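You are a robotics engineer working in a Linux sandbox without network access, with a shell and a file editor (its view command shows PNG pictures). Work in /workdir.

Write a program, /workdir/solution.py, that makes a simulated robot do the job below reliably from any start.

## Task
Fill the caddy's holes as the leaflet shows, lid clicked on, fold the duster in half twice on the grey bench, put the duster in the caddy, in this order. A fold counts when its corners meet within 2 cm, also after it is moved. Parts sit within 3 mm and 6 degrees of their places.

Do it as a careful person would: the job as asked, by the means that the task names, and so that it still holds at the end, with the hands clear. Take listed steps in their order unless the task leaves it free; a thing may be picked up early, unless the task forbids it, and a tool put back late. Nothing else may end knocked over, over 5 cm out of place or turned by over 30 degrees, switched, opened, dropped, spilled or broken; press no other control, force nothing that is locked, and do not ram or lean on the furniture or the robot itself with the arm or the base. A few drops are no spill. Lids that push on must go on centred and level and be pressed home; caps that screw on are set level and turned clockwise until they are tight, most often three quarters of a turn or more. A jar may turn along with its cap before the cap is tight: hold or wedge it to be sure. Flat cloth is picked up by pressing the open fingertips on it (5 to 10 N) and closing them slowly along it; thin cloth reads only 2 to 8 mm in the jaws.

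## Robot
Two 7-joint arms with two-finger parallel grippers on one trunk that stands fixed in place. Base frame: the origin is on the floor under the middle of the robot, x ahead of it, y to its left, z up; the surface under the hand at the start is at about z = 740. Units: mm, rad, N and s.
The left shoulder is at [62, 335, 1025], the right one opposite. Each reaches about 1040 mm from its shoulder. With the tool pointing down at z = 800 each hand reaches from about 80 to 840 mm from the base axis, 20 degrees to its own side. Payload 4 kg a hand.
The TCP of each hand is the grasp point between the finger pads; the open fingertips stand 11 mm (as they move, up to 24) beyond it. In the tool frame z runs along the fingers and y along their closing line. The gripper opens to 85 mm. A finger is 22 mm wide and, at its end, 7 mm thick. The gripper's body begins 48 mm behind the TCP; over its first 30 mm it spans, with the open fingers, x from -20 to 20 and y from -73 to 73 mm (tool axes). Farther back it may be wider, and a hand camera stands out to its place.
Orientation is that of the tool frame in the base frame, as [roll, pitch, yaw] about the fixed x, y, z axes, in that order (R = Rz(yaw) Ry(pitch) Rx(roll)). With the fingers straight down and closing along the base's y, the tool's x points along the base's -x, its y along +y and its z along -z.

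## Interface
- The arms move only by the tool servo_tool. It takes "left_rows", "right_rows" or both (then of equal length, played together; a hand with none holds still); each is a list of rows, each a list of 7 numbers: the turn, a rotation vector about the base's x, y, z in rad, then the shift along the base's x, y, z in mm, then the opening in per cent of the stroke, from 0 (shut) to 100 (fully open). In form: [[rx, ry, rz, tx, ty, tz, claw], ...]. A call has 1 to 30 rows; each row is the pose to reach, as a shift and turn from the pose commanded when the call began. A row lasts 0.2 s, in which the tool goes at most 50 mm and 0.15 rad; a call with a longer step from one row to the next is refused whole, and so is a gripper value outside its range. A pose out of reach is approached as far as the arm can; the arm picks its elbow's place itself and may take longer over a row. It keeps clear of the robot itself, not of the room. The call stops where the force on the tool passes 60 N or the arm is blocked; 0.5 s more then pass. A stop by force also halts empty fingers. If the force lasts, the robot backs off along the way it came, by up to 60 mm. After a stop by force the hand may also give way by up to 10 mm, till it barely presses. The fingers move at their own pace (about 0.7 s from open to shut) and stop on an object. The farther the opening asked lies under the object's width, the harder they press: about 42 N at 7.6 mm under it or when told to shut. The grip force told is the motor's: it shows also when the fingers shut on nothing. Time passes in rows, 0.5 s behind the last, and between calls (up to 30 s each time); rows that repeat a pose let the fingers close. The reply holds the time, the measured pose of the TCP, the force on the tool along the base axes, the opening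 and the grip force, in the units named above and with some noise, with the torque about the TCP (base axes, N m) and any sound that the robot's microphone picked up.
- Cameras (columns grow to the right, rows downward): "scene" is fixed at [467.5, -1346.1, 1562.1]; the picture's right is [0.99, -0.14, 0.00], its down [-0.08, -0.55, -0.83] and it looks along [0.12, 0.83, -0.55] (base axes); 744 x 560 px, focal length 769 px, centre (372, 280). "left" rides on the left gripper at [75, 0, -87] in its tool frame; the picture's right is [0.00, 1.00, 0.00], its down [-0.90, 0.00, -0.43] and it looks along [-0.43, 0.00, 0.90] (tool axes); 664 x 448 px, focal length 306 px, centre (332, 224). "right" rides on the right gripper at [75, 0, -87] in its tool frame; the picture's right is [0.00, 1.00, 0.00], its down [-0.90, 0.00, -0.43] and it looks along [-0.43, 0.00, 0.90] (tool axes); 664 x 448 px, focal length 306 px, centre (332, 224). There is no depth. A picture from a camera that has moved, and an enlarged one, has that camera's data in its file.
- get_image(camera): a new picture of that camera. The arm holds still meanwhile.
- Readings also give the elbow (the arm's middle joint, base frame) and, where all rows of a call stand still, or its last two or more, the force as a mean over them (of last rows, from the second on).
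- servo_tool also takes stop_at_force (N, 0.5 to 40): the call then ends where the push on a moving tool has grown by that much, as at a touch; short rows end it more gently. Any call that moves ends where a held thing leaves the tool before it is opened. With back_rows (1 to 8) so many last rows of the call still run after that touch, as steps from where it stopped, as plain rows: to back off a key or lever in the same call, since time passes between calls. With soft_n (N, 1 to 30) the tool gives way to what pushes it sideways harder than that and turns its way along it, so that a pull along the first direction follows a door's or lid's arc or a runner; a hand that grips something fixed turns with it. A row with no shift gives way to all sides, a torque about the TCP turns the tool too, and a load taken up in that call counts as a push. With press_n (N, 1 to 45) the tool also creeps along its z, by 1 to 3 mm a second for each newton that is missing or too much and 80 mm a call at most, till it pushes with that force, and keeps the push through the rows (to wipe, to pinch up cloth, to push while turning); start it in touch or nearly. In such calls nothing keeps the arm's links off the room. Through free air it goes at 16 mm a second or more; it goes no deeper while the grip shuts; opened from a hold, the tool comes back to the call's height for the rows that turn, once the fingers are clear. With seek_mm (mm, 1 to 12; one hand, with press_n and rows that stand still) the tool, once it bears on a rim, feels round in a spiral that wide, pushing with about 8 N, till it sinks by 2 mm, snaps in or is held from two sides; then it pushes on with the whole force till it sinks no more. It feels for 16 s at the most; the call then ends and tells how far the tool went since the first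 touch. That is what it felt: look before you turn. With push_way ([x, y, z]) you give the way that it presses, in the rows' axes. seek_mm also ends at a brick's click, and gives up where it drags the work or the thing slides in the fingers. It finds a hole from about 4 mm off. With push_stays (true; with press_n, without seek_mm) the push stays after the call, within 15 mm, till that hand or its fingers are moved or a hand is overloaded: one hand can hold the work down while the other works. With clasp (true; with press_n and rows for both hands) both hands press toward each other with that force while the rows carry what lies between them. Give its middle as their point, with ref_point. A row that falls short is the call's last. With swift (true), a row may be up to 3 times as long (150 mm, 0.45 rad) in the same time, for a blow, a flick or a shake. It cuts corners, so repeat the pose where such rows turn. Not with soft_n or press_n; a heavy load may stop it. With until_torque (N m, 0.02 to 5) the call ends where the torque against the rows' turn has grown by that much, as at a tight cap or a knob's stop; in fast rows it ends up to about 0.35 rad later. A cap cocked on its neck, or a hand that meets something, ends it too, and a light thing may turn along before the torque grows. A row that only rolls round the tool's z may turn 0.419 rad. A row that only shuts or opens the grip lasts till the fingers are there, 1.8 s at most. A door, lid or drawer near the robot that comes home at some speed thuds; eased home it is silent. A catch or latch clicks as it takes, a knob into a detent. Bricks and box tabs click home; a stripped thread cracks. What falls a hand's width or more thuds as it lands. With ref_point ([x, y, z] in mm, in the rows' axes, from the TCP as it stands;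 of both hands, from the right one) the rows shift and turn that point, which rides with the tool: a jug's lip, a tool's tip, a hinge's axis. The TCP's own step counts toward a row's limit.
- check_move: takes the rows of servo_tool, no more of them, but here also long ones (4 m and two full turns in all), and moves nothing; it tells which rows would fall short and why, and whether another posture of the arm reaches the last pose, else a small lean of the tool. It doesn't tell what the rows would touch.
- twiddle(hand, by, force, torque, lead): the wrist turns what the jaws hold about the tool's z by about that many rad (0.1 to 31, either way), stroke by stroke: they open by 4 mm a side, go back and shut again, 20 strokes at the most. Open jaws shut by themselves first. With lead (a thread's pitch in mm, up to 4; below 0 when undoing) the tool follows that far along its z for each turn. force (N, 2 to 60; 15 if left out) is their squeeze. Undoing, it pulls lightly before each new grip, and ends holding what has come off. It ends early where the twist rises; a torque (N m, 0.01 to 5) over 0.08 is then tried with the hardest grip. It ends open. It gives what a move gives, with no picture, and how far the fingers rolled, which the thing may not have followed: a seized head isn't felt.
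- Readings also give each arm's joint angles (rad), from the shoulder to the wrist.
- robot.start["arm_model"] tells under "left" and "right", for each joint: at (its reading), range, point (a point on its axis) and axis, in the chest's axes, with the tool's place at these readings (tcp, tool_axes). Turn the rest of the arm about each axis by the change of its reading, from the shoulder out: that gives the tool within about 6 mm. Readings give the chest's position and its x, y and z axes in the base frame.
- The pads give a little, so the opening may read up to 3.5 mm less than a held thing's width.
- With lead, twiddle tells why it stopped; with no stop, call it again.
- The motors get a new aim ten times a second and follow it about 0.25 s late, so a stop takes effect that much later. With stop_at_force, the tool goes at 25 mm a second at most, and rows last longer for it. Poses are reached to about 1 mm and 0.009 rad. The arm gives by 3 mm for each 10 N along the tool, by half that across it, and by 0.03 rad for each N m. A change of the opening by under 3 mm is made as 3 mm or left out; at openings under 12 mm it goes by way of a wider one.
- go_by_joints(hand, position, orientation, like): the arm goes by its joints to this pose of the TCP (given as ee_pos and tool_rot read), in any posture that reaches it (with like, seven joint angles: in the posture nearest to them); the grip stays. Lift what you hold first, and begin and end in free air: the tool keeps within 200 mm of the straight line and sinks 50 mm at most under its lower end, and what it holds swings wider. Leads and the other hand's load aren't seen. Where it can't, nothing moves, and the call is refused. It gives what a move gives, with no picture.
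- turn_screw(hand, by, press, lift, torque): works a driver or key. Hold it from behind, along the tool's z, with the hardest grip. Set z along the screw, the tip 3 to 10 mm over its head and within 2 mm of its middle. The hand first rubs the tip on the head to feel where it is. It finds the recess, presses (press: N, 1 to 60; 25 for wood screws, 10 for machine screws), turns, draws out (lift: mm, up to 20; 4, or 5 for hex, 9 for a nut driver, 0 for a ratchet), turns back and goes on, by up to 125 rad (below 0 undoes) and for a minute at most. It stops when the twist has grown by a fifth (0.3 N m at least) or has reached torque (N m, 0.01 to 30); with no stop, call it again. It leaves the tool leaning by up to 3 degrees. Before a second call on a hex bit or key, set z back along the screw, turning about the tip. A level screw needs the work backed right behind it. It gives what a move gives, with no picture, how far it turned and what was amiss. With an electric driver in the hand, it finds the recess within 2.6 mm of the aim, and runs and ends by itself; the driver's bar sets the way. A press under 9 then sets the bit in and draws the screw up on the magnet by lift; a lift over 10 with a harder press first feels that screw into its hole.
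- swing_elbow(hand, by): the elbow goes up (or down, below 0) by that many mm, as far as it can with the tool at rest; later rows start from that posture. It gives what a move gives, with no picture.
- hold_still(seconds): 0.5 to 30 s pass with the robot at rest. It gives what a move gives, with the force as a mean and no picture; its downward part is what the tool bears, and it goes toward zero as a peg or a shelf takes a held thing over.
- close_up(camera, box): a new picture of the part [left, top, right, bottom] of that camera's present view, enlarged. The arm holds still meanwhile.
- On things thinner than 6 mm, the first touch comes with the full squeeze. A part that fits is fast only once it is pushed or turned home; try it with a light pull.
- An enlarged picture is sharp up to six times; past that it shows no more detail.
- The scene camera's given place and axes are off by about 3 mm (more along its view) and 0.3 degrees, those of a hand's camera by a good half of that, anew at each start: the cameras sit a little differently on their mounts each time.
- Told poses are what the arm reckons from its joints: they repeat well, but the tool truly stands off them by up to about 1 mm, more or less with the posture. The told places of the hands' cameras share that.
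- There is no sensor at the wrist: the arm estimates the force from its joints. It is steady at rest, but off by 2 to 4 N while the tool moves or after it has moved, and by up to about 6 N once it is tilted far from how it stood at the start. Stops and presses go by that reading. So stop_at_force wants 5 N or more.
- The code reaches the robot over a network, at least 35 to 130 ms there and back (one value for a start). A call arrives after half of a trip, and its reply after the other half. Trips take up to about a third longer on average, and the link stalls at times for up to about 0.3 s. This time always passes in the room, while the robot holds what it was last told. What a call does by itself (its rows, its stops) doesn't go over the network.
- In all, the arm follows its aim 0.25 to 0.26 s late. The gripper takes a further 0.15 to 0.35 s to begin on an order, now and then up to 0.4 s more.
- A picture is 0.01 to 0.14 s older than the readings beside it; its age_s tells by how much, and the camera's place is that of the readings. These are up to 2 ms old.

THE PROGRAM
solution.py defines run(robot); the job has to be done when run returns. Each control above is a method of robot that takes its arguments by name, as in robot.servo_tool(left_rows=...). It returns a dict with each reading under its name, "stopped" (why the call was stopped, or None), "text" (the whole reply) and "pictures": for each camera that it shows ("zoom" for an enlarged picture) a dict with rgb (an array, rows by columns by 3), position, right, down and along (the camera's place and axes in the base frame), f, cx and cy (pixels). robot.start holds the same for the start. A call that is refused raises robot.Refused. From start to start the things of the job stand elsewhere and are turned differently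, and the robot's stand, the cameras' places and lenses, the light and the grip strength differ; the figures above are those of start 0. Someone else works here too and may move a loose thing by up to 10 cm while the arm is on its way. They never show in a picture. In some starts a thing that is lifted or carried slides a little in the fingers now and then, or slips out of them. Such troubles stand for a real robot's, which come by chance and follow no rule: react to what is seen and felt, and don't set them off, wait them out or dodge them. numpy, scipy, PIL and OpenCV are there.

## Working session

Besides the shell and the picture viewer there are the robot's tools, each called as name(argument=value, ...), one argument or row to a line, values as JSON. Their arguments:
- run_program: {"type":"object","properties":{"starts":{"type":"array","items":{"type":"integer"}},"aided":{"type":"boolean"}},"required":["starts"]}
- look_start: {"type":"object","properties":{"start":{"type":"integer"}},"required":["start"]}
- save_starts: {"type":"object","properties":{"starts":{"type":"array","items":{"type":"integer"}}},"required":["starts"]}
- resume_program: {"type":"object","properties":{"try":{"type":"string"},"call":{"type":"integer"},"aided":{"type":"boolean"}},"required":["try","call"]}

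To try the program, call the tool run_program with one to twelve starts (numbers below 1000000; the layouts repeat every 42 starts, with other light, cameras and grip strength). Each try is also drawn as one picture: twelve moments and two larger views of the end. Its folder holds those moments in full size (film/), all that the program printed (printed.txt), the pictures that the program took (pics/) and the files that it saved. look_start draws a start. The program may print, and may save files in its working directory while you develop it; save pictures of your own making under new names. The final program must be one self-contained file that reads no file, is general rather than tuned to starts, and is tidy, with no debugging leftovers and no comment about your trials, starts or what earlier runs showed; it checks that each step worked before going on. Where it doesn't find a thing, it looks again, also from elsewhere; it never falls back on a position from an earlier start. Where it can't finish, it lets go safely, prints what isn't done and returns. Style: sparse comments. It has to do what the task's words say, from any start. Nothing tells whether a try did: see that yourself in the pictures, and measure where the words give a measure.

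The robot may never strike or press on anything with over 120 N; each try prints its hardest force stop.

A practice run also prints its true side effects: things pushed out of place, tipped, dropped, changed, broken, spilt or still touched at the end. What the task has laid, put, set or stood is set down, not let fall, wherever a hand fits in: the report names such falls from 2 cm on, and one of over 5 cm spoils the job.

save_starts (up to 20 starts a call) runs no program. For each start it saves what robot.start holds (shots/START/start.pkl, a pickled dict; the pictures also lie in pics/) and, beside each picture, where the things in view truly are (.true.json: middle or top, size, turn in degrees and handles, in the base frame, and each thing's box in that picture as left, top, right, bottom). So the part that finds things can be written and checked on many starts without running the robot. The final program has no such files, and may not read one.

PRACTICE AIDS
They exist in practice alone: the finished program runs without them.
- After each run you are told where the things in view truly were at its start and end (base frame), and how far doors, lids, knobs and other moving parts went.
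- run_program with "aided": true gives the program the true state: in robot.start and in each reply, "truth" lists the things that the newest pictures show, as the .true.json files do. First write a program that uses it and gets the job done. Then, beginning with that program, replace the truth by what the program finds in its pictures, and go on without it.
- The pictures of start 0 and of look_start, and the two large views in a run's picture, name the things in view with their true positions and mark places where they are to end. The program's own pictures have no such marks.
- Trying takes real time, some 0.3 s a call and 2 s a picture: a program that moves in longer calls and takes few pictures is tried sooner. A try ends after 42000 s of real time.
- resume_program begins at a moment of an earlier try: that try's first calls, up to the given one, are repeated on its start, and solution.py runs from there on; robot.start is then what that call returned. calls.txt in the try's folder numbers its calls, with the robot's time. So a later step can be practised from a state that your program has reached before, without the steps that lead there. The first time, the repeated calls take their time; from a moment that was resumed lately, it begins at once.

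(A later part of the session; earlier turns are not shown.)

```bash
cd /workdir; cat src/c_world.py
```

```text
SIZES = {"can": (26.0, 42.0), "lid": (27.0, 11.0), "stick": (13.0, 56.0), "bar": (16.0, 62.0), "brush": (12.0, 83.0)}
# For each part: its width in the jaws, the height on it that is gripped, and how far the fingertips pass that.
GRIPS = {"can": (52.0, 30.0, 8.5), "lid": (53.5, 6.5, 4.2), "stick": (26.0, 40.0, 14.0),
         "bar": (24.0, 43.0, 15.0), "brush": (20.0, 39.0, 14.0)}
PARK = {hand: (np.array([385.0, 510.0 * SIDE[hand], 950.0]), tool_axes(0.0)) for hand in HANDS}


def hand_balls(width):
    """Balls (x, y, z, radius) that fill a hand, in its tool frame; the first sixteen are the pads."""
    half, tip = width / 2, fingertip(width)
    finger = [(x, half + 3, tip - z, 5) for x in (-6, 6) for z in (5, 14, 23, 32)]
    links = [(0, half + 7, tip - 26, 9), (0, 46, -78, 21), (0, 15, -68, 20), (55, 28, -148, 24)]
    links += [ball for x in (-6, 6) for ball in ((x, half + 18, tip - 50, 14), (x, half / 2 + 36, -56, 15))]
    body = [(80, 0, -97, 23), (-42, 0, -95, 24), (0, 0, -310, 56)] + [(0, 0, -z, 43) for z in range(118, 300, 32)]
    mirrored = [[(x, y * side, z, r) for x, y, z, r in balls for side in (1, -1)] for balls in (finger, links)]
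    return np.array(mirrored[0] + mirrored[1] + body, float)


def placed(balls, pos, axes):
    return np.c_[pos + balls[:, :3] @ axes.T, balls[:, 3]]


def forearm_balls(hand, joints):
    points = chain(hand, joints)[0]
    return np.c_[np.linspace(points[5], points[3], 6), np.linspace(55, 70, 6)]


def box_distance(*overhangs):
    overhangs = np.stack(np.broadcast_arrays(*overhangs))
    return np.linalg.norm(np.maximum(overhangs, 0), axis=0) + np.minimum(overhangs.max(0), 0)


def into(frame, points):
    """The two level coordinates of points in a frame given as x, y and yaw."""
    off = np.asarray(points)[..., :2] - frame[:2]
    return off @ way(frame[2]), off @ across(way(frame[2]))


def out_of(frame, points):
    points = np.array(points, float)
    points[..., :2] = frame[:2] + points[..., :2] @ np.array([way(frame[2]), across(way(frame[2]))])
    return points


def part_hull(name, origin, axes, margin=2.0):
    radius, height = SIZES[name]
    return origin + np.array([at((radius + margin) * way(a), z) for a in np.arange(0, 6.28, 0.4)
                              for z in (-margin, height + margin)]) @ axes.T


def part_balls(name, origin, axes):
    radius, height = SIZES[name]
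    if name in ("can", "lid"):
        balls = [(*(radius - 5) * way(a), z, 5) for a in np.arange(0, 6.28, 0.785) for z in (5, height - 5)]
    else:
        balls = [(0, 0, z, radius) for z in np.linspace(radius, height - radius, 4)]
    return placed(np.array(balls, float), origin, axes)


def is_lying(axes):
    return abs(axes[2, 2]) < 0.5


def resting(name, ground, lying):
    """Makes rows of x, y and yaw into poses of a part that stands, or lies with its top towards yaw."""
    width, height, _ = GRIPS[name]
    if lying:
        return standing(lambda rows: ground(rows) + width / 2, turn([0, math.pi / 2, 0]), height * UP)
    return standing(ground)


def pose_of(poses, row):
    origins, axes = poses(np.array([row], float))
    return origins[0], axes[0]


def row_of(name, origin, axes):
    return at(origin + GRIPS[name][1] * axes[:, 2], bearing(axes[:, 2 if is_lying(axes) else 0]))


class Workplace:
    """What stands where, and how the hands get about among it."""

    def __init__(self, rig):
        self.rig = rig
        self.bench = self.caddy = self.leaflet = None
        self.parts = {}
        self.heap = np.zeros((0, 2))

    def bench_margin(self, points):
        u, v = into(self.bench, points)
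        return np.minimum(BENCH_HALF[0] - np.abs(u), BENCH_HALF[1] - np.abs(v))

    def ground(self, points):
        """The height that a thing at these places rests on."""
        u, v = into(self.caddy, points)
        return np.where((np.abs(u) < 113) & (np.abs(v) < 155), np.where(v < -71, BLOCK_TOP, CADDY_FLOOR), BENCH_Z)

    def caddy_distance(self, points):
        u, v = into(self.caddy, points)
        tray = np.maximum(np.abs(u), np.abs(v - TRAY_MIDDLE[1]))
        return np.minimum(box_distance(np.abs(u) - 113, np.abs(v + 113) - 42, points[..., 2] - BLOCK_TOP),
                          box_distance(np.abs(tray - 109) - 4, points[..., 2] - TRAY_TOP))

    def leaflet_distance(self, points):
        u, v = into(self.leaflet, points)
        height = points[..., 2] - BENCH_Z
        return box_distance(np.abs(u) - 214, np.max([0.5 * height - 0.866 * (v + 104), height - 270, v - 100], 0))

    def room_on_bench(self, points):
        """How far these places on the bench are from its edges, the caddy and the leaflet."""
        u, v = into(self.caddy, points)
        p, q = into(self.leaflet, points)
        return np.min([self.bench_margin(points), box_distance(np.abs(u) - 113, np.abs(v) - 155),
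                       box_distance(np.abs(p) - 214, np.maximum(-104 - q, q - 400))], 0)

    def arm_balls(self, hand):
        rig = self.rig
        return np.r_[placed(hand_balls(rig.width(hand)), rig.pos(hand), rig.axes(hand)), forearm_balls(hand, rig.joints(hand))]

    def clearance(self, balls, skip=(), others=None):
        """The least distance from these balls to anything but the bench, the duster and the skipped things."""
        points, radii = balls[:, :3], balls[:, 3]
        u, v = into(self.bench, points)
        distances = [self.leaflet_distance(points), BENCH_HALF[0] + 50 - u, BENCH_HALF[1] + 180 - v]
        if "caddy" not in skip and self.caddy is not None:
            distances.append(self.caddy_distance(points))
        for name, (origin, axes) in self.parts.items():
            if name not in skip:
                radius, height = SIZES[name]
                x, y, z = ((points - origin) @ axes).T
                distances.append(box_distance(np.hypot(x, y) - radius, np.abs(z - height / 2) - height / 2))
        if others is not None:
            distances.append((np.linalg.norm(points[:, None] - others[:, :3], axis=2) - others[:, 3]).min(1) - 25)
        return float((np.min(distances, 0) - radii).min())

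    def heap_distance(self, balls):
        if not len(self.heap):
            return 999.0
        level = np.linalg.norm(balls[:, None, :2] - self.heap, axis=2).min(1)
        return float((box_distance(level - 4, balls[:, 2] - BENCH_Z - 60) - balls[:, 3]).min())

    def route(self, hand, pos, axes, balls, loaded):
        """The fault and the waypoints of the best way to a pose; a load stays low, over the bench and beside the duster."""
        rig = self.rig
        start, others = rig.pos(hand), self.arm_balls(OTHER[hand])

        def room(pose):
            now = placed(balls, *pose)
            return min(self.clearance(now, others=others), self.heap_distance(now) + 10)

        def ease(joints):
            return min(self.clearance(forearm_balls(hand, joints), others=others) - 10, 60 * (1.25 - joint_strain(joints)))

        def footing(pose):
            below = at(pose[0] + 20 * pose[1][:, 2], BENCH_Z)
            return min(self.bench_margin(below), self.heap_distance(np.array([[*below, 0]])))

        ends = (start, rig.axes(hand)), (pos, axes)
        wanted = min(12.0 if loaded else 18.0, min(map(room, ends)) - 1)
        sure, easy = min(40.0, min(map(footing, ends)) - 1), min(0.0, ease(rig.joints(hand)) - 3)
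        halfway, half_turned = next(rig.legs(hand, [(pos, axes)]))[0](0.5)
        outward = unit((halfway - SHOULDER[hand])[:2])
        upright = tool_axes(split_axes(half_turned)[0])
        best = math.inf, None
        for height, (radius, turned) in itertools.product(
                (0, 860, 915, 970, 1050), ((0, None), (520, half_turned), (400, half_turned), (630, half_turned), (520, upright))):
            goals = [(at(start, height), None)] * bool(height > start[2] + 5)
            if radius:
                goals.append((at(SHOULDER[hand][:2] + radius * outward, max(height, halfway[2])), turned))
            goals += [(at(pos, height), axes)] * bool(height > pos[2] + 5) + [(pos, axes)]
            poses = rig.poses_along(hand, goals)
            fault = max(0, wanted - min(map(room, poses)))
            if loaded:
                fault += max(0, sure - min(map(footing, poses))) / 20
            if fault < best[0] - 0.1:
                fault += max(0, easy - min(map(ease, rehearse(hand, rig.joints(hand), poses))))
            if fault < best[0] - 0.1:
                best = fault, goals
            if fault < 0.1:
                break
        return best

    def travel(self, hand, pos, axes, claw=None, load=None):
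        """Brings a hand through free air to a pose; load is balls in its tool frame."""
        rig = self.rig
        loaded = load is not None
        balls = np.concatenate([hand_balls(max(rig.width(hand), claw or 0))] + [load] * loaded)
        if rig.is_at(hand, pos, axes, 1.0) and claw in (None, rig.claw[hand]):
            return
        for attempt in range(3):
            if attempt == 2 and not loaded:
                self.unwind(hand)
            self.straighten(hand, 40 if attempt == 0 else 2)
            fault, goals = self.route(hand, pos, axes, balls, loaded)
            if fault > 4:
                note("ROUTE fault", hand, attempt, float(fault), pos, rig.joints(hand))
            if fault > (4, 8, 16)[attempt]:
                continue
            held = rig.width(hand)
            rig.follow({hand: goals}, {hand: claw}, 140 if loaded else 185)
            if loaded and rig.width(hand) < held - 2.5:
                raise Failed("the load left the fingers")
            if rig.is_at(hand, pos, axes):
                return
        raise Failed(f"the {hand} hand did not reach its place")

    def straighten(self, hand, sag):
        """Brings an arm's elbow back up if it has sunk by more than sag."""
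        rig = self.rig
        top = chain(hand, plain_posture(hand, rig.pos(hand), rig.axes(hand)))[0][3, 2]
        sunk = top - chain(hand, rig.joints(hand))[0][3, 2]
        if sunk > sag:
            with contextlib.suppress(rig.robot.Refused):
                rig.call("swing_elbow", hand=hand, by=float(sunk))

    def unwind(self, hand):
        """Lifts an empty hand well clear and brings its arm back into the plain posture."""
        rig = self.rig
        rig.shift(hand, max(0.0, 1030 - rig.pos(hand)[2]) * UP)
        with contextlib.suppress(rig.robot.Refused):
            rig.unwind(hand, np.array([460.0, 310.0 * SIDE[hand], 1060.0]), tool_axes(0.0))

    def park(self, hand):
        if norm(self.rig.pos(hand) - PARK[hand][0]) > 10:
            self.travel(hand, *PARK[hand], claw=STROKE)

    def viewpoint(self, hand, point, height, unlike=()):
        """A pose from which a hand's camera looks down on a point, away from the given camera places."""
        outward = bearing(point - SHOULDER[hand])
        now = split_axes(self.rig.axes(hand))[0]
        others, balls = self.arm_balls(OTHER[hand]), hand_balls(STROKE)
        best = None
        for swing, pitch, scale in itertools.product(np.arange(-2.4, 2.5, 0.4), (-0.25, 0, 0.2, 0.45, 0.7), (1, 0.75)):
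            axes = tool_axes(outward + swing, pitch)
            sight = axes @ CAMERA_AXES @ [0, -0.27, 1]
            camera = point + sight * scale * height / sight[2]
            pos = camera - axes @ CAMERA_AT
            effort = strain(hand, pos, axes)
            cost = effort + 20 * max(effort - 0.9, 0) + 4 * norm(sight[:2]) ** 2 + 3 * (1 - scale)
            cost += 0.2 * abs(wrap(outward + swing - now)) + sum(max(0, 3 - norm(camera - u) / 50) for u in unlike)
            if best is None or cost < best[0]:
                cost += max(0, 25 - self.clearance(placed(balls, pos, axes), others=others))
            if best is None or cost < best[0]:
                best = cost, pos, axes
        return best[1:]

    def overlook(self, point, height=420.0, unlike=(), hand=None):
        point = at(point, BENCH_Z)
        hand = hand or ("left" if point[1] > 0 else "right")
        if abs(self.rig.pos(OTHER[hand])[1] - point[1]) < 330:
            self.park(OTHER[hand])
        self.travel(hand, *self.viewpoint(hand, point, height, unlike), claw=STROKE)
        return self.picture(hand)

    def picture(self, camera):
        view = self.rig.look(camera)
        view.balance(self.rig.cast.get(camera), self.bench_box())
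        corners = lattice(*[(-0.9, 0.9)] * 3)
        balls = np.concatenate([self.arm_balls(hand) for hand in HANDS if hand != camera])
        return view.without([ball[:3] + ball[3] * corners for ball in balls])

    def bench_box(self):
        return self.bench[:2] - BENCH_HALF, self.bench[:2] + [60, BENCH_HALF[1]]

    def survey(self):
        """Finds the bench, the leaflet and the caddy, and returns views of the bench."""
        rig = self.rig
        first = [rig.view_of(camera, rig.robot.start["pictures"][camera]) for camera in HANDS]
        views = []
        for x, y in ((530, 330), (560, 170), (500, 450)):
            rig.follow({hand: [(at((x, y * SIDE[hand]), 1075), tool_axes(0.0, 0.15))] for hand in HANDS})
            views += [rig.look(hand) for hand in HANDS]
            wide = first + views + [rig.look("scene")]
            if self.find_furniture(wide):
                break
        else:
            raise Failed("the bench and the leaflet were not found")
        for view in wide:
            view.balance(None, self.bench_box())
        for hand, view in zip(HANDS, views[-2:]):
            rig.cast[hand] = view.cast
            rig.mount[hand] = mount_offset([view, rig.peer(hand, rig.pos(hand), 45)], rig.width(hand))
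        rig.cast["scene"] = wide[-1].cast
        views += [self.overlook(self.bench[:2] + [-170, y]) for y in (380, -40)]
        if not self.find_caddy(wide + views[-2:]):
            self.seek_caddy()
        self.find_heap(views)
        return views

    def find_furniture(self, views):
        rows = lattice(np.arange(450, 1000, 7), np.arange(-550, 550, 7), [0])
        self.bench, bench_score = search(bench_shape(), views, standing(), rows, (1, 1, 0.001), 5, 2)
        rows = lattice(np.arange(0, 320, 20), np.arange(-440, 440, 20), np.arange(-2.17, -0.9, 0.12)) + self.bench
        self.leaflet, leaflet_score = search(leaflet_shape(), views, standing(), rows, (1, 1, 0.005), 10, 2)
        note("furniture", self.bench, bench_score, self.leaflet, leaflet_score)
        return bench_score > 0.25 and leaflet_score > 0.28

    def find_caddy(self, views):
        rows = lattice(np.arange(-270, 220, 16), np.arange(-540, 540, 16), np.arange(0, 6.28, 0.175)) + self.bench
        found, score = search(caddy_shape(), views, standing(), rows, (1, 1, 0.008), 8, 1.5)
        note("caddy", found, score)
        if score > 0.35:
            self.set_caddy(found)
        return score > 0.35

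    def seek_caddy(self):
        places = [self.bench[:2] + [-120, y] for y in (-330, -100, 150, 400)]
        for place in places if self.caddy is None else [self.caddy[:2]] + places:
            if self.find_caddy([self.overlook(place)]):
                return
        raise Failed("the caddy was not found")

    def set_caddy(self, frame):
        """Takes the caddy's new place, with the parts that are in it."""
        for name, (origin, axes) in self.parts.items():
            u, v = into(self.caddy, origin)
            if abs(u) < 113 and abs(v) < 155:
                self.parts[name] = out_of(frame, [u, v, origin[2]]), turn((frame[2] - self.caddy[2]) * UP) @ axes
        self.caddy = np.array(frame[:3])

    def find_heap(self, views):
        places = out_of(self.bench, lattice(np.arange(-380, 300, 6), np.arange(-640, 640, 6), [BENCH_Z + 14]))
        seen = sum(view.shows(places).astype(int) for view in views)
        yellow = sum(sample(view.yellow() * view.open, view.project(places)) for view in views)
        self.heap = places[(yellow > 0.6 * seen) & (seen > 0), :2]

    def hulls(self, but=None):
        """Points round the leaflet and round each known part."""
        board = [leaflet_point(x, rise) for x in (-218, 218) for rise in (-0.03, 1.02)] + [(218, 104, 0), (-218, 104, 0)]
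        parts = [part_hull(name, *pose) for name, pose in self.parts.items() if name != but]
        return [out_of(self.leaflet, np.add(board, BENCH_Z * UP))] + parts

    def spot_part(self, name, views, places, lying=False):
        """The score and the pose of the best match of a part at or between these places."""
        yaws = np.arange(0, 6.28, 0.314) if lying else (0, 0.52, 1.05) if name == "bar" else (0,)
        rows = np.concatenate([np.c_[places[:, :2], np.full(len(places), yaw)] for yaw in yaws])
        poses, spin = resting(name, self.ground, lying), 0.04 if lying else 0.07 * (name == "bar")
        row, score = search(SHAPES[name], [view.without(self.hulls(name), self.heap) for view in views], poses, rows, (1, 1, spin), 3, 1.2)
        note("spot", name, lying, row, score)
        return score, pose_of(poses, row)

    def find_parts(self, views):
        places = out_of(self.bench, lattice(np.arange(-345, 260, 4), np.arange(-605, 605, 4)))
        places = places[self.room_on_bench(places) > 5]
        views = [view.without([out_of(self.caddy, lattice((-115, 115), (-157, 157), (BENCH_Z, TRAY_TOP)))]) for view in views]
        for name in ("bar", "can", "stick", "lid", "brush"):
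            score, pose = self.spot_part(name, views, places)
            if score > 0.33:
                self.parts[name] = pose

    def seek_part(self, name, near, empty):
        """Looks for a part, standing or lying, first near a place and then all over, but not at the empty spots."""
        middles = [self.bench[:2] + [x, y] for x in (-200, 20) for y in (0, 380, -380)]
        for middle in middles if near is None else [near[:2]] + middles:
            with contextlib.suppress(Failed):
                views = [self.overlook(middle, 360)]
                views.append(self.overlook(middle, 360, [views[0].origin]))
                places = at(middle, BENCH_Z + 15) + lattice(np.arange(-220, 221, 4), np.arange(-240, 241, 4), [0])
                pixels = np.array([view.project(places) for view in views])
                inside = np.all((pixels > 35) & (pixels < views[0].size - 35), 2).any(0) & (self.bench_margin(places) > 8)
                for spot in empty:
                    inside &= np.linalg.norm(places[:, :2] - spot, axis=1) > 14
                rests = (False,) if name == "lid" else (False, True)
                score, pose = max((self.spot_part(name, views, places[inside], lying) for lying in rests), key=lambda match: match[0])
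                if score > 0.33:
                    self.parts[name] = pose
                    return
        raise Failed(f"the {name} was not found")
```

```bash
cd /workdir; cat src/d_parts.py
```

```text
PITCHES = (0.0, 0.2, -0.2, 0.4, -0.35, 0.6)
CAN_TOP = CADDY_FLOOR + 42
LID_SEAT = CADDY_FLOOR + 34.5
HOVER = 56.0


def grip_point(name, pose, axes):
    """Where the TCP is when it holds a part that rests in this pose."""
    width, height, depth = GRIPS[name]
    above_ground = width / 2 if is_lying(pose[1]) else height
    depth = min(depth, (above_ground - 1.5 - 9 * abs(axes[2, 0])) / -axes[2, 2])
    return pose[0] + height * pose[1][:, 2] - (fingertip(width) - depth) * axes[:, 2]


def headroom(name, axes):
    """How far a hand rises from its grip to be clear of a part."""
    return (GRIPS[name][0] / 2 if is_lying(axes) else SIZES[name][1] - GRIPS[name][1]) + 42


def heading_of(axes):
    return bearing(across(axes[:, 1]))


def cheapest(options):
    return min(options, key=lambda option: option[0])


class Filler:
    """Puts the parts into the caddy. A hold is a part's pose in the tool frame."""

    def __init__(self, place):
        self.place, self.rig = place, place.rig
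        self.hand = self.part = self.hold = self.source = self.lost_at = None
        self.fell = self.upside_down = False
        self.empty = []

    def seat(self, name):
        if name == "lid":
            return at(self.place.parts["can"][0], LID_SEAT), turn(self.place.caddy[2] * UP)
        return at(out_of(self.place.caddy, HOLES[name]), CADDY_FLOOR), turn(self.place.caddy[2] * UP)

    def stance(self, hand, name, pose, pitch, turns=None, seated=False):
        """The cost and the tool axes of the best way to hold a part in this pose, headed by one of turns from its yaw."""
        place = self.place
        outward, yaw = bearing(pose[0] - SHOULDER[hand]), row_of(name, *pose)[2]
        balls = hand_balls(GRIPS[name][0] + (10 if seated else 22))
        parked = placed(hand_balls(STROKE), *PARK[OTHER[hand]])
        options = [(math.inf, None)]
        for swing in turns or np.arange(0, 6.28, math.pi / (2 if name == "bar" else 12)):
            axes = tool_axes(yaw + swing, pitch)
            pos = grip_point(name, pose, axes)
            effort = max(strain(hand, pos, axes), strain(hand, at(pos, 890), axes))
            if effort >= 1:
                continue
            swept = np.concatenate([placed(balls, pos + z * UP, axes) for z in (0, 25, 60)])
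            room = place.clearance(swept, (name, "can") if pose[0][2] > BLOCK_TOP + 12 else (name,), parked)
            if room > 1.5:
                cost = 1.5 * effort ** 2 + 0.15 * abs(wrap(yaw + swing - outward)) + max(0, 12 - room) / 5
                options.append((cost + max(0, 10 - place.heap_distance(swept)) / 6 + 0.3 * seated * abs(math.sin(swing)), axes))
        return cheapest(options)

    def carry_plan(self, hand, name, source, goal, seated=False, turns=None, pitches=PITCHES, tip_by=0.0):
        """The cheapest (cost, hand, axes to pick with, axes to put down with) between two poses."""
        best = (math.inf, hand, None, None)
        for pitch in pitches:
            if 3 * abs(pitch) < best[0]:
                cost, pick = self.stance(hand, name, source, pitch, turns)
                if cost < math.inf:
                    more, put = self.stance(hand, name, goal, pitch + tip_by, None if tip_by else turns, seated)
                    best = cheapest([best, (cost + more + 3 * abs(pitch), hand, pick, put)])
        return best

    def free_spots(self, name):
        """Free places on the bench that both hands get at, the best first."""
        place = self.place
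        spots = lattice(np.arange(320, 700, 20), np.arange(-260, 460, 20), [BENCH_Z])
        room = place.room_on_bench(spots) + 25
        for other, (origin, _) in place.parts.items():
            if other != name:
                room = np.minimum(room, np.linalg.norm(spots[:, :2] - origin[:2], axis=1) - SIZES[other][0])
        if len(place.heap):
            room = np.minimum(room, np.linalg.norm(spots[:, None, :2] - place.heap, axis=2).min(1))
        far = np.max([np.linalg.norm(spots[:, :2] - SHOULDER[hand][:2], axis=1) for hand in HANDS], 0)
        cost = np.maximum(far - 600, 0) / 60 + np.maximum(130 - room, 0) / 30 + np.abs(spots[:, 1]) / 400
        return spots[room > 65][np.argsort(cost[room > 65])]

    def ways_onward(self, name):
        """Plans that take a standing part to its seat, or to where the other hand gets it."""
        source, seat = self.place.parts[name], self.seat(name)
        plans = [(*self.carry_plan(hand, name, source, seat, True), None) for hand in HANDS]
        if cheapest(plans)[0] > 4:
            for spot, hand in itertools.product(self.free_spots(name)[:12:6], HANDS):
                last = "left" if seat[0][1] > 0 else "right"
                goal = spot, turn(bearing(spot - SHOULDER[last]) * UP)
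                cost, *first = self.carry_plan(hand, name, source, goal)
                if cost < math.inf and norm(spot - source[0]) > 40:
                    plans.append((cost + 2 + self.carry_plan(last, name, goal, seat, True)[0], *first, goal))
        return plans

    def ways_up(self, name):
        """Plans that stand a lying part up, or lay it where that can be done."""
        source, plans = self.place.parts[name], []
        for spot, hand in itertools.product(self.free_spots(name)[:24:8], HANDS):
            outward = bearing(spot - SHOULDER[hand])
            upright = spot, turn(outward * UP)
            laid = pose_of(resting(name, self.place.ground, True), at(spot, outward + math.pi))
            for swing, pitches, tip_by in ((math.pi, (0.9, 1.05), -math.pi / 2), (0.0, (-0.55, -0.7), math.pi / 2)):
                plans.append((*self.carry_plan(hand, name, source, upright, False, [swing], pitches, tip_by), upright))
                cost, *rest = self.carry_plan(hand, name, source, laid, False, [swing])
                plans.append((cost + 8, *rest, laid))
        return plans

    def sight(self, hand, name):
        """Looks closely at a resting part and takes its exact place."""
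        place = self.place
        origin, axes = place.parts[name]
        lying, known = is_lying(axes), row_of(name, origin, axes)
        view = self.rig.peer(hand, origin + SIZES[name][1] * 0.6 * axes[:, 2], 55).without([], place.heap)
        poses = resting(name, place.ground, True) if lying else standing(origin[2])
        spin = 0.04 if lying else 0.07 * (name == "bar")
        rows = lattice(np.arange(-15, 16, 2.5), np.arange(-15, 16, 2.5), np.arange(-12, 13, 3) * spin if spin else [0])
        row, score = search(SHAPES[name], [view], poses, known + rows, (1, 1, spin), 1.5, 0.4, 2)
        note("sight", name, row, score, row - known)
        if score > 0.27:
            place.parts[name] = pose_of(poses, row)
        return score > 0.27

    def settle(self, hand, pos, axes):
        """Takes out what is left between the hand and a pose."""
        rig = self.rig
        if norm(rig.pos(hand) - pos) > 0.35 or Rotation.from_matrix(rig.axes(hand) @ axes.T).magnitude() > 0.006:
            rig.move(hand, pos, axes, speed=40)

    def pick(self, hand, name, axes):
        place, rig = self.place, self.rig
        width, planned = GRIPS[name][0], place.parts[name]
        above = grip_point(name, planned, axes) + headroom(name, planned[1]) * UP
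        place.travel(hand, above, axes, claw=min(width + 22, STROKE))
        if not self.sight(hand, name):
            raise Failed(f"the {name} is not where it was")
        pose = place.parts[name]
        axes = pose[1] @ planned[1].T @ axes
        pos = grip_point(name, pose, axes)
        rig.move(hand, at(pos, above[2] - 15), axes)
        rig.move(hand, pos, axes, speed=60, stop_at_force=12)
        if rig.pos(hand)[2] > pos[2] + 4:
            raise Failed(f"the fingers met something at the {name}")
        self.settle(hand, pos, axes)
        rig.jaws({hand: width - 10}, 4)
        note("grip", name, rig.width(hand), rig.state[hand + "_finger_force"], rig.pos(hand) - pos)
        self.check_grip(name)
        del place.parts[name]
        self.source = pose, axes
        self.hold = rig.axes(hand).T @ (pose[0] - rig.pos(hand)) * [1, 0, 1], axes.T @ pose[1]
        rig.shift(hand, 22 * UP, speed=80)

    def holds(self, name):
        return abs(self.rig.width(self.hand) - GRIPS[name][0] + 1) < 3.5 and self.rig.claw[self.hand] < GRIPS[name][0] - 5

    def check_grip(self, name):
        if not self.holds(name):
            raise Failed(f"the {name} is not in the jaws")

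    def held_pose(self, hand):
        return self.rig.pos(hand) + self.rig.axes(hand) @ self.hold[0], self.rig.axes(hand) @ self.hold[1]

    def carry(self, hand, name, origin, axes):
        """Brings the held part to a place, and sees how far it has slid along the fingers."""
        rig, shape = self.rig, SHAPES[name]
        self.check_grip(name)
        self.place.travel(hand, origin - axes @ self.hold[0], axes, load=part_balls(name, *self.hold))
        self.check_grip(name)
        origin, own = self.held_pose(hand)
        view = rig.peer(hand, origin + SIZES[name][1] * 0.6 * own[:, 2], 50)
        slides = np.arange(-20, 24, 0.25)
        judge = shape.score if name == "brush" else shape.edge_score
        scores = judge([view], origin + np.outer(slides, axes[:, 2]), np.tile(own, (len(slides), 1, 1)), 0.7)
        slid = slides[np.argmax(scores - 0.003 * np.abs(slides))]
        note("slide", name, slid, scores.max(), true_hold(self.rig, hand, name, origin, own))
        if abs(slid) > 2:
            self.hold = self.hold[0] + [0, 0, slid], self.hold[1]

    def sight_caddy(self, hand, name, held):
        """Takes the caddy's exact place from a close view of its holes."""
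        place = self.place
        view = self.rig.peer(hand, at(self.seat(name)[0], BLOCK_TOP), 95).without([held] + place.hulls())
        shape = block_shape(PARTS[PARTS.index(name):])
        hole = at(HOLES[name], 0)
        poses = standing(lambda rows: BENCH_Z + rows[:, 3], pivot=hole)
        start = np.array([*out_of(place.caddy, hole)[:2], place.caddy[2], 0])
        rows = start + lattice(np.arange(-12, 13, 3), np.arange(-12, 13, 3), (-0.04, 0, 0.04), [0])
        row, score = search(shape, [view], poses, rows, (1, 1, 0.01, 1), 2, 0.5, 2)
        note("block", name, (row - start) * [1, 1, 57.3, 1], score, shape.edge_score([view], *poses(row[None]), 0.5))
        if score < 0.2 or shape.edge_score([view], *poses(row[None]), 0.5)[0] < 0.48 or abs(row[3]) > 5:
            raise Failed("the caddy is not where it was")
        place.set_caddy(at(pose_of(poses, row)[0], row[2]))

    def sight_can(self, hand, held):
        origin, axes = self.seat("can")
        view = self.rig.peer(hand, at(origin, CAN_TOP), 55).without([held])
        rim = Shape([(25, 0), (25, 1)]).ring(25, 0, 60, 1).spot("cream", [(8, 0, -4), (0, 12, -4), (0, -12, -4)])
        rows = at(origin, 0) + lattice(np.arange(-12, 13, 2), np.arange(-12, 13, 2), [0])
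        row, score = search(rim, [view], standing(CAN_TOP), rows, (1, 1, 0), 1.2, 0.4, 1)
        note("rim", row[:2] - origin[:2], score)
        if score < 0.3:
            raise Failed("the open can is not where it was")
        self.place.parts["can"] = at(row, origin[2]), axes

    def hover_offset(self, name, axes):
        """From its target to where a held part leaves the camera a free view of it."""
        radius, height = SIZES[name]
        ahead, eye = at(way(heading_of(axes)), 0), axes @ (CAMERA_AT - self.hold[0])
        hidden = max(radius + (radius - eye @ ahead) * (HOVER + z) / (eye[2] - z) for z in (0, height))
        return HOVER * UP - (hidden + radius + 8) * ahead

    def insert(self, hand, name, axes):
        place, rig = self.place, self.rig
        planned = place.caddy[2]
        mouth = CAN_TOP if name == "lid" else BLOCK_TOP
        self.carry(hand, name, at(self.seat(name)[0], mouth) + self.hover_offset(name, axes), axes)
        held = part_hull(name, *self.held_pose(hand), 3)
        if name == "lid":
            self.sight_can(hand, held)
        else:
            self.sight_caddy(hand, name, held)
        axes, seat = turn((place.caddy[2] - planned) * UP) @ axes, self.seat(name)
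        home = seat[0] - axes @ self.hold[0]
        entry = home + (mouth - seat[0][2]) * UP
        rig.follow({hand: [(at(home, rig.pos(hand)[2]), axes), (entry + 4 * UP, axes)]}, speed=90)
        self.check_grip(name)
        self.settle(hand, entry + 4 * UP, axes)
        rig.sounds = ""
        rig.move(hand, entry - 6 * UP, axes, speed=15)
        on_rim = rig.pos(hand)[2] > entry[2] - 2.7
        note("entry", name, rig.pos(hand) - entry, rig.force(hand))
        self.check_grip(name)
        if on_rim:
            rig.shift(hand, 3 * UP)
            self.feel_round(hand)
        elif name != "lid":
            rig.shift(hand, (home[2] - rig.pos(hand)[2]) * UP, speed=20)
        note("home", name, rig.pos(hand) - home, rig.force(hand))
        if rig.pos(hand)[2] > home[2] + 8:
            raise Failed(f"the {name} did not go into its hole")
        self.let_go(hand, name, seat)
        if name == "lid":
            self.press_lid(hand, axes)

    def feel_round(self, hand):
        self.rig.jaws({hand: self.rig.claw[hand]}, 2, press_n=8, seek_mm=4, push_way=[0, 0, -1])

    def press_lid(self, hand, axes):
        """Presses the middle of the lid with the fingertips, harder and harder till it clicks."""
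        rig = self.rig
        clear = rig.pos(hand)
        corner = [-7 * np.sign(round(axes[2, 0], 1)), 0, fingertip(12)]
        touch = self.place.parts["lid"][0] + 12.5 * UP - axes @ corner
        rig.jaws({hand: 12}, 2)
        rig.move(hand, touch + 8 * UP, axes, speed=70)
        rig.move(hand, touch + 2 * UP, axes, speed=12)
        for force in (8, 15, 22, 30, 38, 45):
            if force == 15 and rig.pos(hand)[2] > touch[2] + 3.5:
                self.feel_round(hand)
            if force <= 15 or "snap" not in rig.sounds:
                rig.jaws({hand: 12}, 2, press_n=force, push_way=[0, 0, -1])
                note("press", force, rig.pos(hand) - touch, rig.force(hand), rig.sounds)
        rig.shift(hand, 15 * UP, speed=40)
        rig.move(hand, clear, axes, claw=70)
        if "snap" not in rig.sounds:
            self.upside_down = self.fell
            raise Failed("the lid did not click on")

    def let_go(self, hand, name, pose):
        self.rig.jaws({hand: GRIPS[name][0] + 10}, 3)
        self.place.parts[name] = pose
        self.rig.shift(hand, headroom(name, pose[1]) * UP, speed=90)

    def set_down(self, hand, name, pose, axes):
        self.carry(hand, name, pose[0] + 24 * UP, axes)
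        self.rig.move(hand, pose[0] - axes @ self.hold[0] - 0.5 * UP, axes, speed=25)
        self.let_go(hand, name, (pose[0], axes @ self.hold[1]))

    def turn_over(self, giver, name, spot):
        """Passes the held part to the other hand, which takes it by its other end and stands it on the spot."""
        place, rig, taker = self.place, self.rig, OTHER[giver]
        width, height, depth = GRIPS[name]
        pitch = math.asin(self.source[1][2, 0]) + math.pi / 2
        self.carry(giver, name, at((min(spot[0], 520), 0), 930), tool_axes(-SIDE[giver] * math.pi / 2, pitch))
        axes = leaning(0.0, [0, SIDE[giver] * math.pi / 2])
        foot = fingertip(width) - depth + height
        pos = self.held_pose(giver)[0] - (foot - SIZES[name][1]) * axes[:, 2]
        place.travel(taker, pos - 90 * axes[:, 2], axes, claw=width + 20)
        rig.move(taker, pos, axes, speed=60)
        rig.jaws({taker: width - 10}, 4)
        if abs(rig.width(taker) - width) > 4:
            rig.jaws({taker: STROKE})
            rig.shift(taker, -90 * axes[:, 2])
            raise Failed(f"the {name} could not be passed from hand to hand")
        rig.jaws({giver: width + 20}, 3)
        rig.shift(giver, -90 * rig.axes(giver)[:, 2])
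        self.hand, self.hold = taker, (foot * UP, tool_axes(0.0).T)
        self.source, self.upside_down = ((spot, np.eye(3)), tool_axes(0.0)), False
        place.park(giver)
        self.set_down(taker, name, *self.source)

    def ways_aside(self, name):
        """Plans that stand a part on a free spot."""
        goals = [(spot, np.eye(3)) for spot in self.free_spots(None)[:12:6]]
        return [(*self.carry_plan(hand, name, self.place.parts[name], goal), goal) for goal in goals for hand in HANDS]

    def advance(self, name):
        """Carries a part one stage on its way, or a neighbour out of the way; tells whether the part is in its place."""
        parts = self.place.parts
        plans = [(*plan, name) for plan in (self.ways_up if is_lying(parts[name][1]) else self.ways_onward)(name)]
        for other in PARTS[PARTS.index(name) + 1:]:
            blocked = all(plan[0] == math.inf for plan in plans)
            if blocked and other in parts and not is_lying(parts[other][1]) and norm(parts[other][0] - parts[name][0]) < 110:
                plans += [(*plan, other) for plan in self.ways_aside(other)]
        cost, hand, pick, put, goal, name = cheapest(plans + [(math.inf, None, None, None, None, name)])
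        note("plan", name, np.array([p[0] for p in plans]), hand, goal is None)
        if cost == math.inf:
            raise Failed(f"no hand can take the {name} to its place")
        self.hand, self.part = hand, name
        self.place.park(OTHER[hand])
        self.pick(hand, name, pick)
        if self.upside_down:
            self.turn_over(hand, name, self.free_spots(name)[0])
        elif goal is not None:
            self.set_down(hand, name, goal, put)
        else:
            self.insert(hand, name, put)
            return True
        return False

    def recover(self, name):
        """Frees the hand after a trouble, and forgets where the part is unless it is in sight."""
        place, rig, hand = self.place, self.rig, self.hand
        if name not in place.parts:
            self.lost_at = rig.pos(hand)
        rig.shift(hand, max(0.0, 850 - rig.pos(hand)[2]) * UP, speed=60)
        if self.holds(name) and name not in place.parts:
            with contextlib.suppress(Failed):
                self.set_down(hand, name, *self.source)
        self.fell |= name not in place.parts
        if name in place.parts and not self.sight(hand, name):
            self.forget(name)
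        place.seek_caddy()

    def forget(self, name):
        spot = row_of(name, *self.place.parts.pop(name))[:2]
        self.empty.append(spot)
        self.lost_at = spot if self.lost_at is None else self.lost_at

    def fit(self, name):
        self.lost_at, self.empty, self.fell, self.upside_down = None, [], False, False
        for _ in range(10):
            self.hand = None
            if name not in self.place.parts:
                self.place.seek_part(name, self.lost_at, self.empty)
            try:
                if self.advance(name):
                    return
            except Failed as trouble:
                print(f"{trouble}; trying again")
                note("TROUBLE", trouble)
                if self.hand is None:
                    self.forget(name)
                else:
                    self.recover(self.part)
        raise Failed(f"the {name} could not be put in its place")
```

```bash
cd /workdir; cat dev/aids.py dev/env.py dev/load.py dev/ed.py dev/mont.py; cat tmp/stub_fill.py; ls tmp runs | head -120; echo; tail -50 runs/015_start21/notes.txt | cut -c1-200
```

```text
import time as _time, pickle as _pickle
np.set_printoptions(precision=1,suppress=True,linewidth=200)
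def truth(rig,name):
    for t in rig.state.get('truth') or []:
        if t['name']==name: return t
def corners(rig):
    t=truth(rig,'duster')
    return None if t is None else np.array(t['own_corners'])
def zoom_scene(rig,p,r=250):
    v=View(rig.robot.start['pictures']['scene']) if 'scene' in rig.robot.start['pictures'] else getattr(rig,'_sv',None) or rig.look('scene')
    rig._sv=v
    c=v.project(p); s=r*v.f/norm(p-v.origin)
    return rig.look('scene',[max(0,c[0]-s*1.33),max(0,c[1]-s),min(744,c[0]+s*1.33),min(560,c[1]+s)])
def show(rig,tag):
    t=truth(rig,'duster')
    print(tag,'t=%.0f'%rig.state['clock'],'real %.0f'%(_time.time()-_T0),'w',rig.width('left'),rig.width('right'),None if t is None else (np.array(t['own_corners']).astype(int).tolist(),t['lies_open'],{k:v for k,v in t.items() if k not in('name','centre','corners','own_corners','lies_open','box')}),rig.state['stopped'] or '')
_T0=_time.time()
_RIG=[None]
def note(*a):
    r=_RIG[0]
    s=' '.join(('%.2f'%x if isinstance(x,float) else np.array2string(x,precision=2 if abs(x).max()<20 else 1) if isinstance(x,np.ndarray) and x.size else str(x)) for x in a).replace('\n','')
    if r is None: print(s); return
    with open('notes.txt','a') as f: f.write('[%d t%.0f] %s\n'%(getattr(r,'_n',0),r.state.get('clock',0),s))
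_STD=('clock','left_','right_','chest','left joints','right joints','taken')
_call0=Rig.call
def _call(self,name,**a):
    _RIG[0]=self; self._n=getattr(self,'_n',0)+1; t0=_time.time()
    try: r=_call0(self,name,**a)
    except Exception as e:
        note('REFUSED',name,str(e)[:300]); raise
    extra=' | '.join(l for l in r['text'].split('\n') if not l.startswith(_STD) and 'times; it has' not in l)
    hs=[h for h in HANDS if h+'_rows' in a or a.get('hand')==h]
    with open('trace.txt','a') as f:
        f.write('%d t%.1f (%.0fs) %s %s '%(self._n,self.state['clock'],_time.time()-_T0,name,{k:(len(v) if k.endswith('_rows') and isinstance(v,list) else v) for k,v in a.items()}))
        for h in hs:
            hd,ln=split_axes(self.axes(h)); f.write('%s %s hd%.0f lean%s w%.1f F%s J%s '%(h[0],self.pos(h),math.degrees(hd),np.round(np.degrees(ln)),self.width(h),self.force(h),np.array(self.state[h+'_joint angles'])))
        t=truth(self,'duster')
        if t and hs: f.write(' C%s'%np.array(t['own_corners']).astype(int).tolist())
        f.write(' '+extra+'\n')
    if extra and 'changed by as much as was asked' not in extra and not (extra.startswith('stops so far') and len(extra)<18): note('  >>',extra[:260])
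    if 'camera' in a:
        c=a['camera']
        with open('views.pkl','ab') as f: _pickle.dump((self._n,c,(self.pos(c),self.axes(c),self.width(c),self.mount[c]) if c in HANDS else None,self.cast.get(c),{k:v for k,v in self.state.items() if k not in('pictures','text','arm_model')}),f)
    return r
Rig.call=_call
def checkpoint(place,tag,extra=None):
    r=place.rig
    _pickle.dump(dict(n=r._n,extra=extra,sig=np.r_[r.pos('left'),r.pos('right'),r.state['clock']],lens={h:__import__('types').SimpleNamespace(size=v.size,f=v.f,centre=v.centre) for h,v in r.lens.items()},claw=r.claw,mount=r.mount,cast=r.cast,place={k:v for k,v in place.__dict__.items() if k!='rig'}),open('cp_%s.pkl'%tag,'wb'))
    note('CHECKPOINT',tag)
TN={'can':'blue polish can','lid':'can lid','stick':'white lime stick','bar':'red rouge bar','brush':'dabbing brush'}
def true_hold(rig,hand,name,origin,axes):
    t=truth(rig,TN[name])
    if not t: return ''
    d=np.array(t['centre'])-origin-SIZES[name][1]/2*axes[:,2]
    return 'TRUE(tool) %s tilt %s pitch %.1f'%(rig.axes(hand).T@d,t['tilt'],rig.axes(hand)[2,0])
def restore(robot):
    import glob
    for f in sorted(glob.glob('/workdir/runs/*/cp_*.pkl'))[::-1]:
        d=_pickle.load(open(f,'rb'))
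        if 'sig' in d and abs(np.array(d['sig'])-np.r_[robot.start['left_ee_pos'],robot.start['right_ee_pos'],robot.start['clock']]).max()<2.5:
            r=Rig(robot); r.claw,r.mount,r.cast,r.lens,r._n=d['claw'],d['mount'],d['cast'],d['lens'],d['n']
            p=Workplace(r); p.__dict__.update(d['place']); p.extra=d.get('extra'); _RIG[0]=r; note('restored',f); return p
import sys,pickle,json,glob,os; sys.path.insert(0,'/workdir/dev')
import load; load.load(globals())
from mont import mont
from PIL import Image
def mkview(d):
    v=View.__new__(View); v.__dict__.update(d); return v
def fileview(png):
    d=json.load(open(png[:-4]+'.json')); d['rgb']=np.array(Image.open(png).convert('RGB')); return View(d)
def true_of(s):
    T={}
    for k in (s%42,s%42+42,s%42+84):
        for f in glob.glob(f'/workdir/shots/{k}/pics/*.true.json'):
            for t in json.load(open(f))['things']: T[t['name']]=t
    return T
def mkview(d,cast=None):
    return View(dict(rgb=d['rgb'],position=d['origin'],right=d['frame'][:,0],down=d['frame'][:,1],along=d['frame'][:,2],f=d['f'],cx=d['centre'][0]+.5,cy=d['centre'][1]+.5),cast)
def draw(im,v,shape,origins,axes,col=(0,255,0),k=1):
    p,t,seen=shape.outline(v,origins,axes)
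    for q in v.project(p[0][seen[0]]):
        if abs(q).max()<5000: cv2.circle(im,tuple(np.round(((q+.5)*k-.5)*16).astype(int).tolist()),16,col,-1,cv2.LINE_AA,4)
    return im
def runviews(run):
    out={}
    with open(f'/workdir/runs/{run}/views.pkl','rb') as f:
        while True:
            try: r=pickle.load(f)
            except EOFError: break
            out[r[0]]=r
    return out
def runfile(run,n):
    fs=sorted(f for f in glob.glob(f'/workdir/runs/{run}/pics/*.png') if not os.path.basename(f).startswith('000_'))
    fs.sort(key=lambda f:int(os.path.basename(f).split('_')[0]))
    ks=sorted(runviews(run)); return fs[len(fs)-len(ks)+ks.index(n)]
def runview(run,n):
    r=runviews(run)[n]; f=runfile(run,n)
    d=json.load(open(f[:-4]+'.json')); d['rgb']=np.array(Image.open(f).convert('RGB')); v=View(d,r[3])
    if r[2]: v.ride(*r[2])
    v.state=r[4]; v.cam=r[1]; v.hand=r[2]
    return v
def sheet(ims,cols,w=500,out='/workdir/tmp/a.png'):
    h=int(w*ims[0].shape[0]/ims[0].shape[1]); ims=[cv2.resize(np.ascontiguousarray(i),(w,h),interpolation=cv2.INTER_AREA) for i in ims]
    ims+= [0*ims[0]]*(-len(ims)%cols)
    Image.fromarray(np.vstack([np.hstack(ims[i:i+cols]) for i in range(0,len(ims),cols)])).save(out)
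import glob
G={'__name__':'sol'}
def load(g):
    for f in sorted(glob.glob('/workdir/src/*.py')):
        exec(compile(open(f).read(),f,'exec'),g)
    exec(compile(open('/workdir/dev/aids.py').read(),'aids','exec'),g)
def sub(f,a,b,n=1):
    import glob
    if len(f)==1: f=glob.glob('/workdir/src/%s_*.py'%f)[0]
    s=open(f).read(); assert a in s,(f,a); open(f,'w').write(s.replace(a,b,n))
def between(f,a,b,new):
    import glob
    if len(f)==1: f=glob.glob('/workdir/src/%s_*.py'%f)[0]
    s=open(f).read(); i=s.index(a); j=s.index(b,i) if b else len(s); open(f,'w').write(s[:i]+new+s[j:])
import sys
from PIL import Image, ImageDraw
def mont(files, out, cols=3, w=None, labels=None):
    ims=[Image.open(f).convert('RGB') if isinstance(f,str) else Image.fromarray(f) for f in files]
    if w: ims=[i.resize((w,int(i.height*w/i.width)),Image.LANCZOS) for i in ims]
    W=max(i.width for i in ims);H=max(i.height for i in ims)
    rows=(len(ims)+cols-1)//cols
    M=Image.new('RGB',(W*cols,H*rows))
    for k,i in enumerate(ims):
        M.paste(i,(W*(k%cols),H*(k//cols)))
        l=labels[k] if labels else (files[k][-40:] if isinstance(files[k],str) else str(k))
        ImageDraw.Draw(M).text((W*(k%cols)+3,H*(k//cols)+3),l,fill=(255,0,255))
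    M.save(out)
if __name__=='__main__':
    mont(sys.argv[4:],sys.argv[1],int(sys.argv[2]),int(sys.argv[3]) or None)
import os; os.environ['OPENBLAS_NUM_THREADS']='1'
import sys; sys.path.insert(0,'/workdir/dev')
import load; load.load(globals())
def run(robot):
    place=Workplace(Rig(robot))
    place.find_parts(place.survey())
    f=Filler(place)
    for n in PARTS:
        try: f.fit(n)
        except Failed as e: print('FAILED',e)
    for h in HANDS: place.park(h)
    checkpoint(place,'filled')
runs:
002_start1
005_start1
006_start28
007_start12
007_start3
007_start30
007_start5
008_start30
008_start5
009_start30
009_start5
010_start1
010_start15
010_start19
010_start24
010_start3
010_start36
011_start21
011_start29
011_start5
012_start1
012_start15
012_start19
012_start2
012_start22
012_start24
012_start3
012_start9
013_start1
013_start15
013_start21
013_start22
013_start29
013_start3
013_start5
013_start9
014_start2
015_start21
015_start29
015_start3
015_start5

tmp:
a.png
b.txt
kin.py
m.png
m2.png
slides.pkl
stub_fill.py
stub_stress.py
t1.py
t2.py
t3.py
t4.py
t5.py
t6.py
t7.py

[454 t812]   >> hardest press of base, trunk or arm so far: 51 N
[455 t812] slide brush 0.25 0.27 TRUE(tool) [ 0.5 -0.1  1.2] tilt 90 pitch -0.5
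[456 t813]   >> hardest press of base, trunk or arm so far: 51 N
[457 t817]   >> hardest press of base, trunk or arm so far: 51 N
[458 t818]   >> hardest press of base, trunk or arm so far: 51 N
[458 t818] LAID brush
[459 t824]   >> hardest press of base, trunk or arm so far: 51 N
[460 t828]   >> hardest press of base, trunk or arm so far: 51 N
[462 t830]   >> hardest press of base, trunk or arm so far: 51 N
[463 t830] spot brush False [ 495.9 -328.7    0. ] 0.09
[463 t830] spot brush True [440.   -2.1   3.9] 0.41
[463 t830] plan brush [4.5 8.2 3.4 inf inf 8.  inf inf 4.5 8.2 3.  inf inf 8.  inf inf 4.6 8.2 2.9 inf inf 8.  inf inf] left False
[464 t834]   >> hardest press of base, trunk or arm so far: 51 N
[465 t840]   >> hardest press of base, trunk or arm so far: 51 N
[466 t840] sight brush [441.3  -0.5  -2.4] 0.33 [1.3  1.65 0.01]
[467 t841]   >> hardest press of base, trunk or arm so far: 51 N
[468 t843]   >> hardest press of base, trunk or arm so far: 51 N
[469 t844]   >> hardest press of base, trunk or arm so far: 51 N
[470 t847]   >> hardest press of base, trunk or arm so far: 51 N
[470 t847] grip brush 20.80 39.00 [ 0.07 -0.15  0.69]
[471 t848]   >> hardest press of base, trunk or arm so far: 51 N
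[472 t854]   >> hardest press of base, trunk or arm so far: 51 N
[473 t856]   >> hardest press of base, trunk or arm so far: 51 N
[474 t856] slide brush -1.00 0.35 TRUE(tool) [ 1.3 -0.1 -1. ] tilt 1 pitch 0.9
[475 t858]   >> hardest press of base, trunk or arm so far: 51 N
[476 t860]   >> hardest press of base, trunk or arm so far: 51 N
[477 t862]   >> hardest press of base, trunk or arm so far: 51 N
[477 t862] plan brush [4.08 0.58] right True
[478 t867]   >> hardest press of base, trunk or arm so far: 51 N
[479 t870]   >> hardest press of base, trunk or arm so far: 51 N
[480 t870] sight brush [480.5 -59.7   0.8] 0.44 [0.49 0.29 0.  ]
[481 t871]   >> hardest press of base, trunk or arm so far: 51 N
[482 t874]   >> hardest press of base, trunk or arm so far: 51 N
[483 t876]   >> hardest press of base, trunk or arm so far: 51 N
[484 t878]   >> hardest press of base, trunk or arm so far: 51 N
[484 t878] grip brush 20.80 40.30 [0.31 0.41 0.18]
[485 t879]   >> hardest press of base, trunk or arm so far: 51 N
[486 t883]   >> hardest press of base, trunk or arm so far: 51 N
[487 t883] slide brush -2.50 0.42 TRUE(tool) [-0.4 -0.2 -0.5] tilt 1 pitch 0.0
[488 t883] block brush [-0.38 -0.19  0.05 -1.31] 0.72 [0.72]
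[489 t885]   >> hardest press of base, trunk or arm so far: 51 N
[490 t886]   >> hardest press of base, trunk or arm so far: 51 N
[491 t888]   >> hardest press of base, trunk or arm so far: 51 N
[491 t888] entry brush [ 0.06 -0.03 -5.7 ] [ 1.7 -0.7  0.7]
[492 t889]   >> hardest press of base, trunk or arm so far: 51 N
[492 t889] home brush [ 0.36 -0.23  2.3 ] [ 0.6 -0.7  6.8]
[493 t892]   >> hardest press of base, trunk or arm so far: 51 N
[494 t893]   >> hardest press of base, trunk or arm so far: 51 N
[495 t895]   >> hardest press of base, trunk or arm so far: 51 N
[495 t895] CHECKPOINT filled
```

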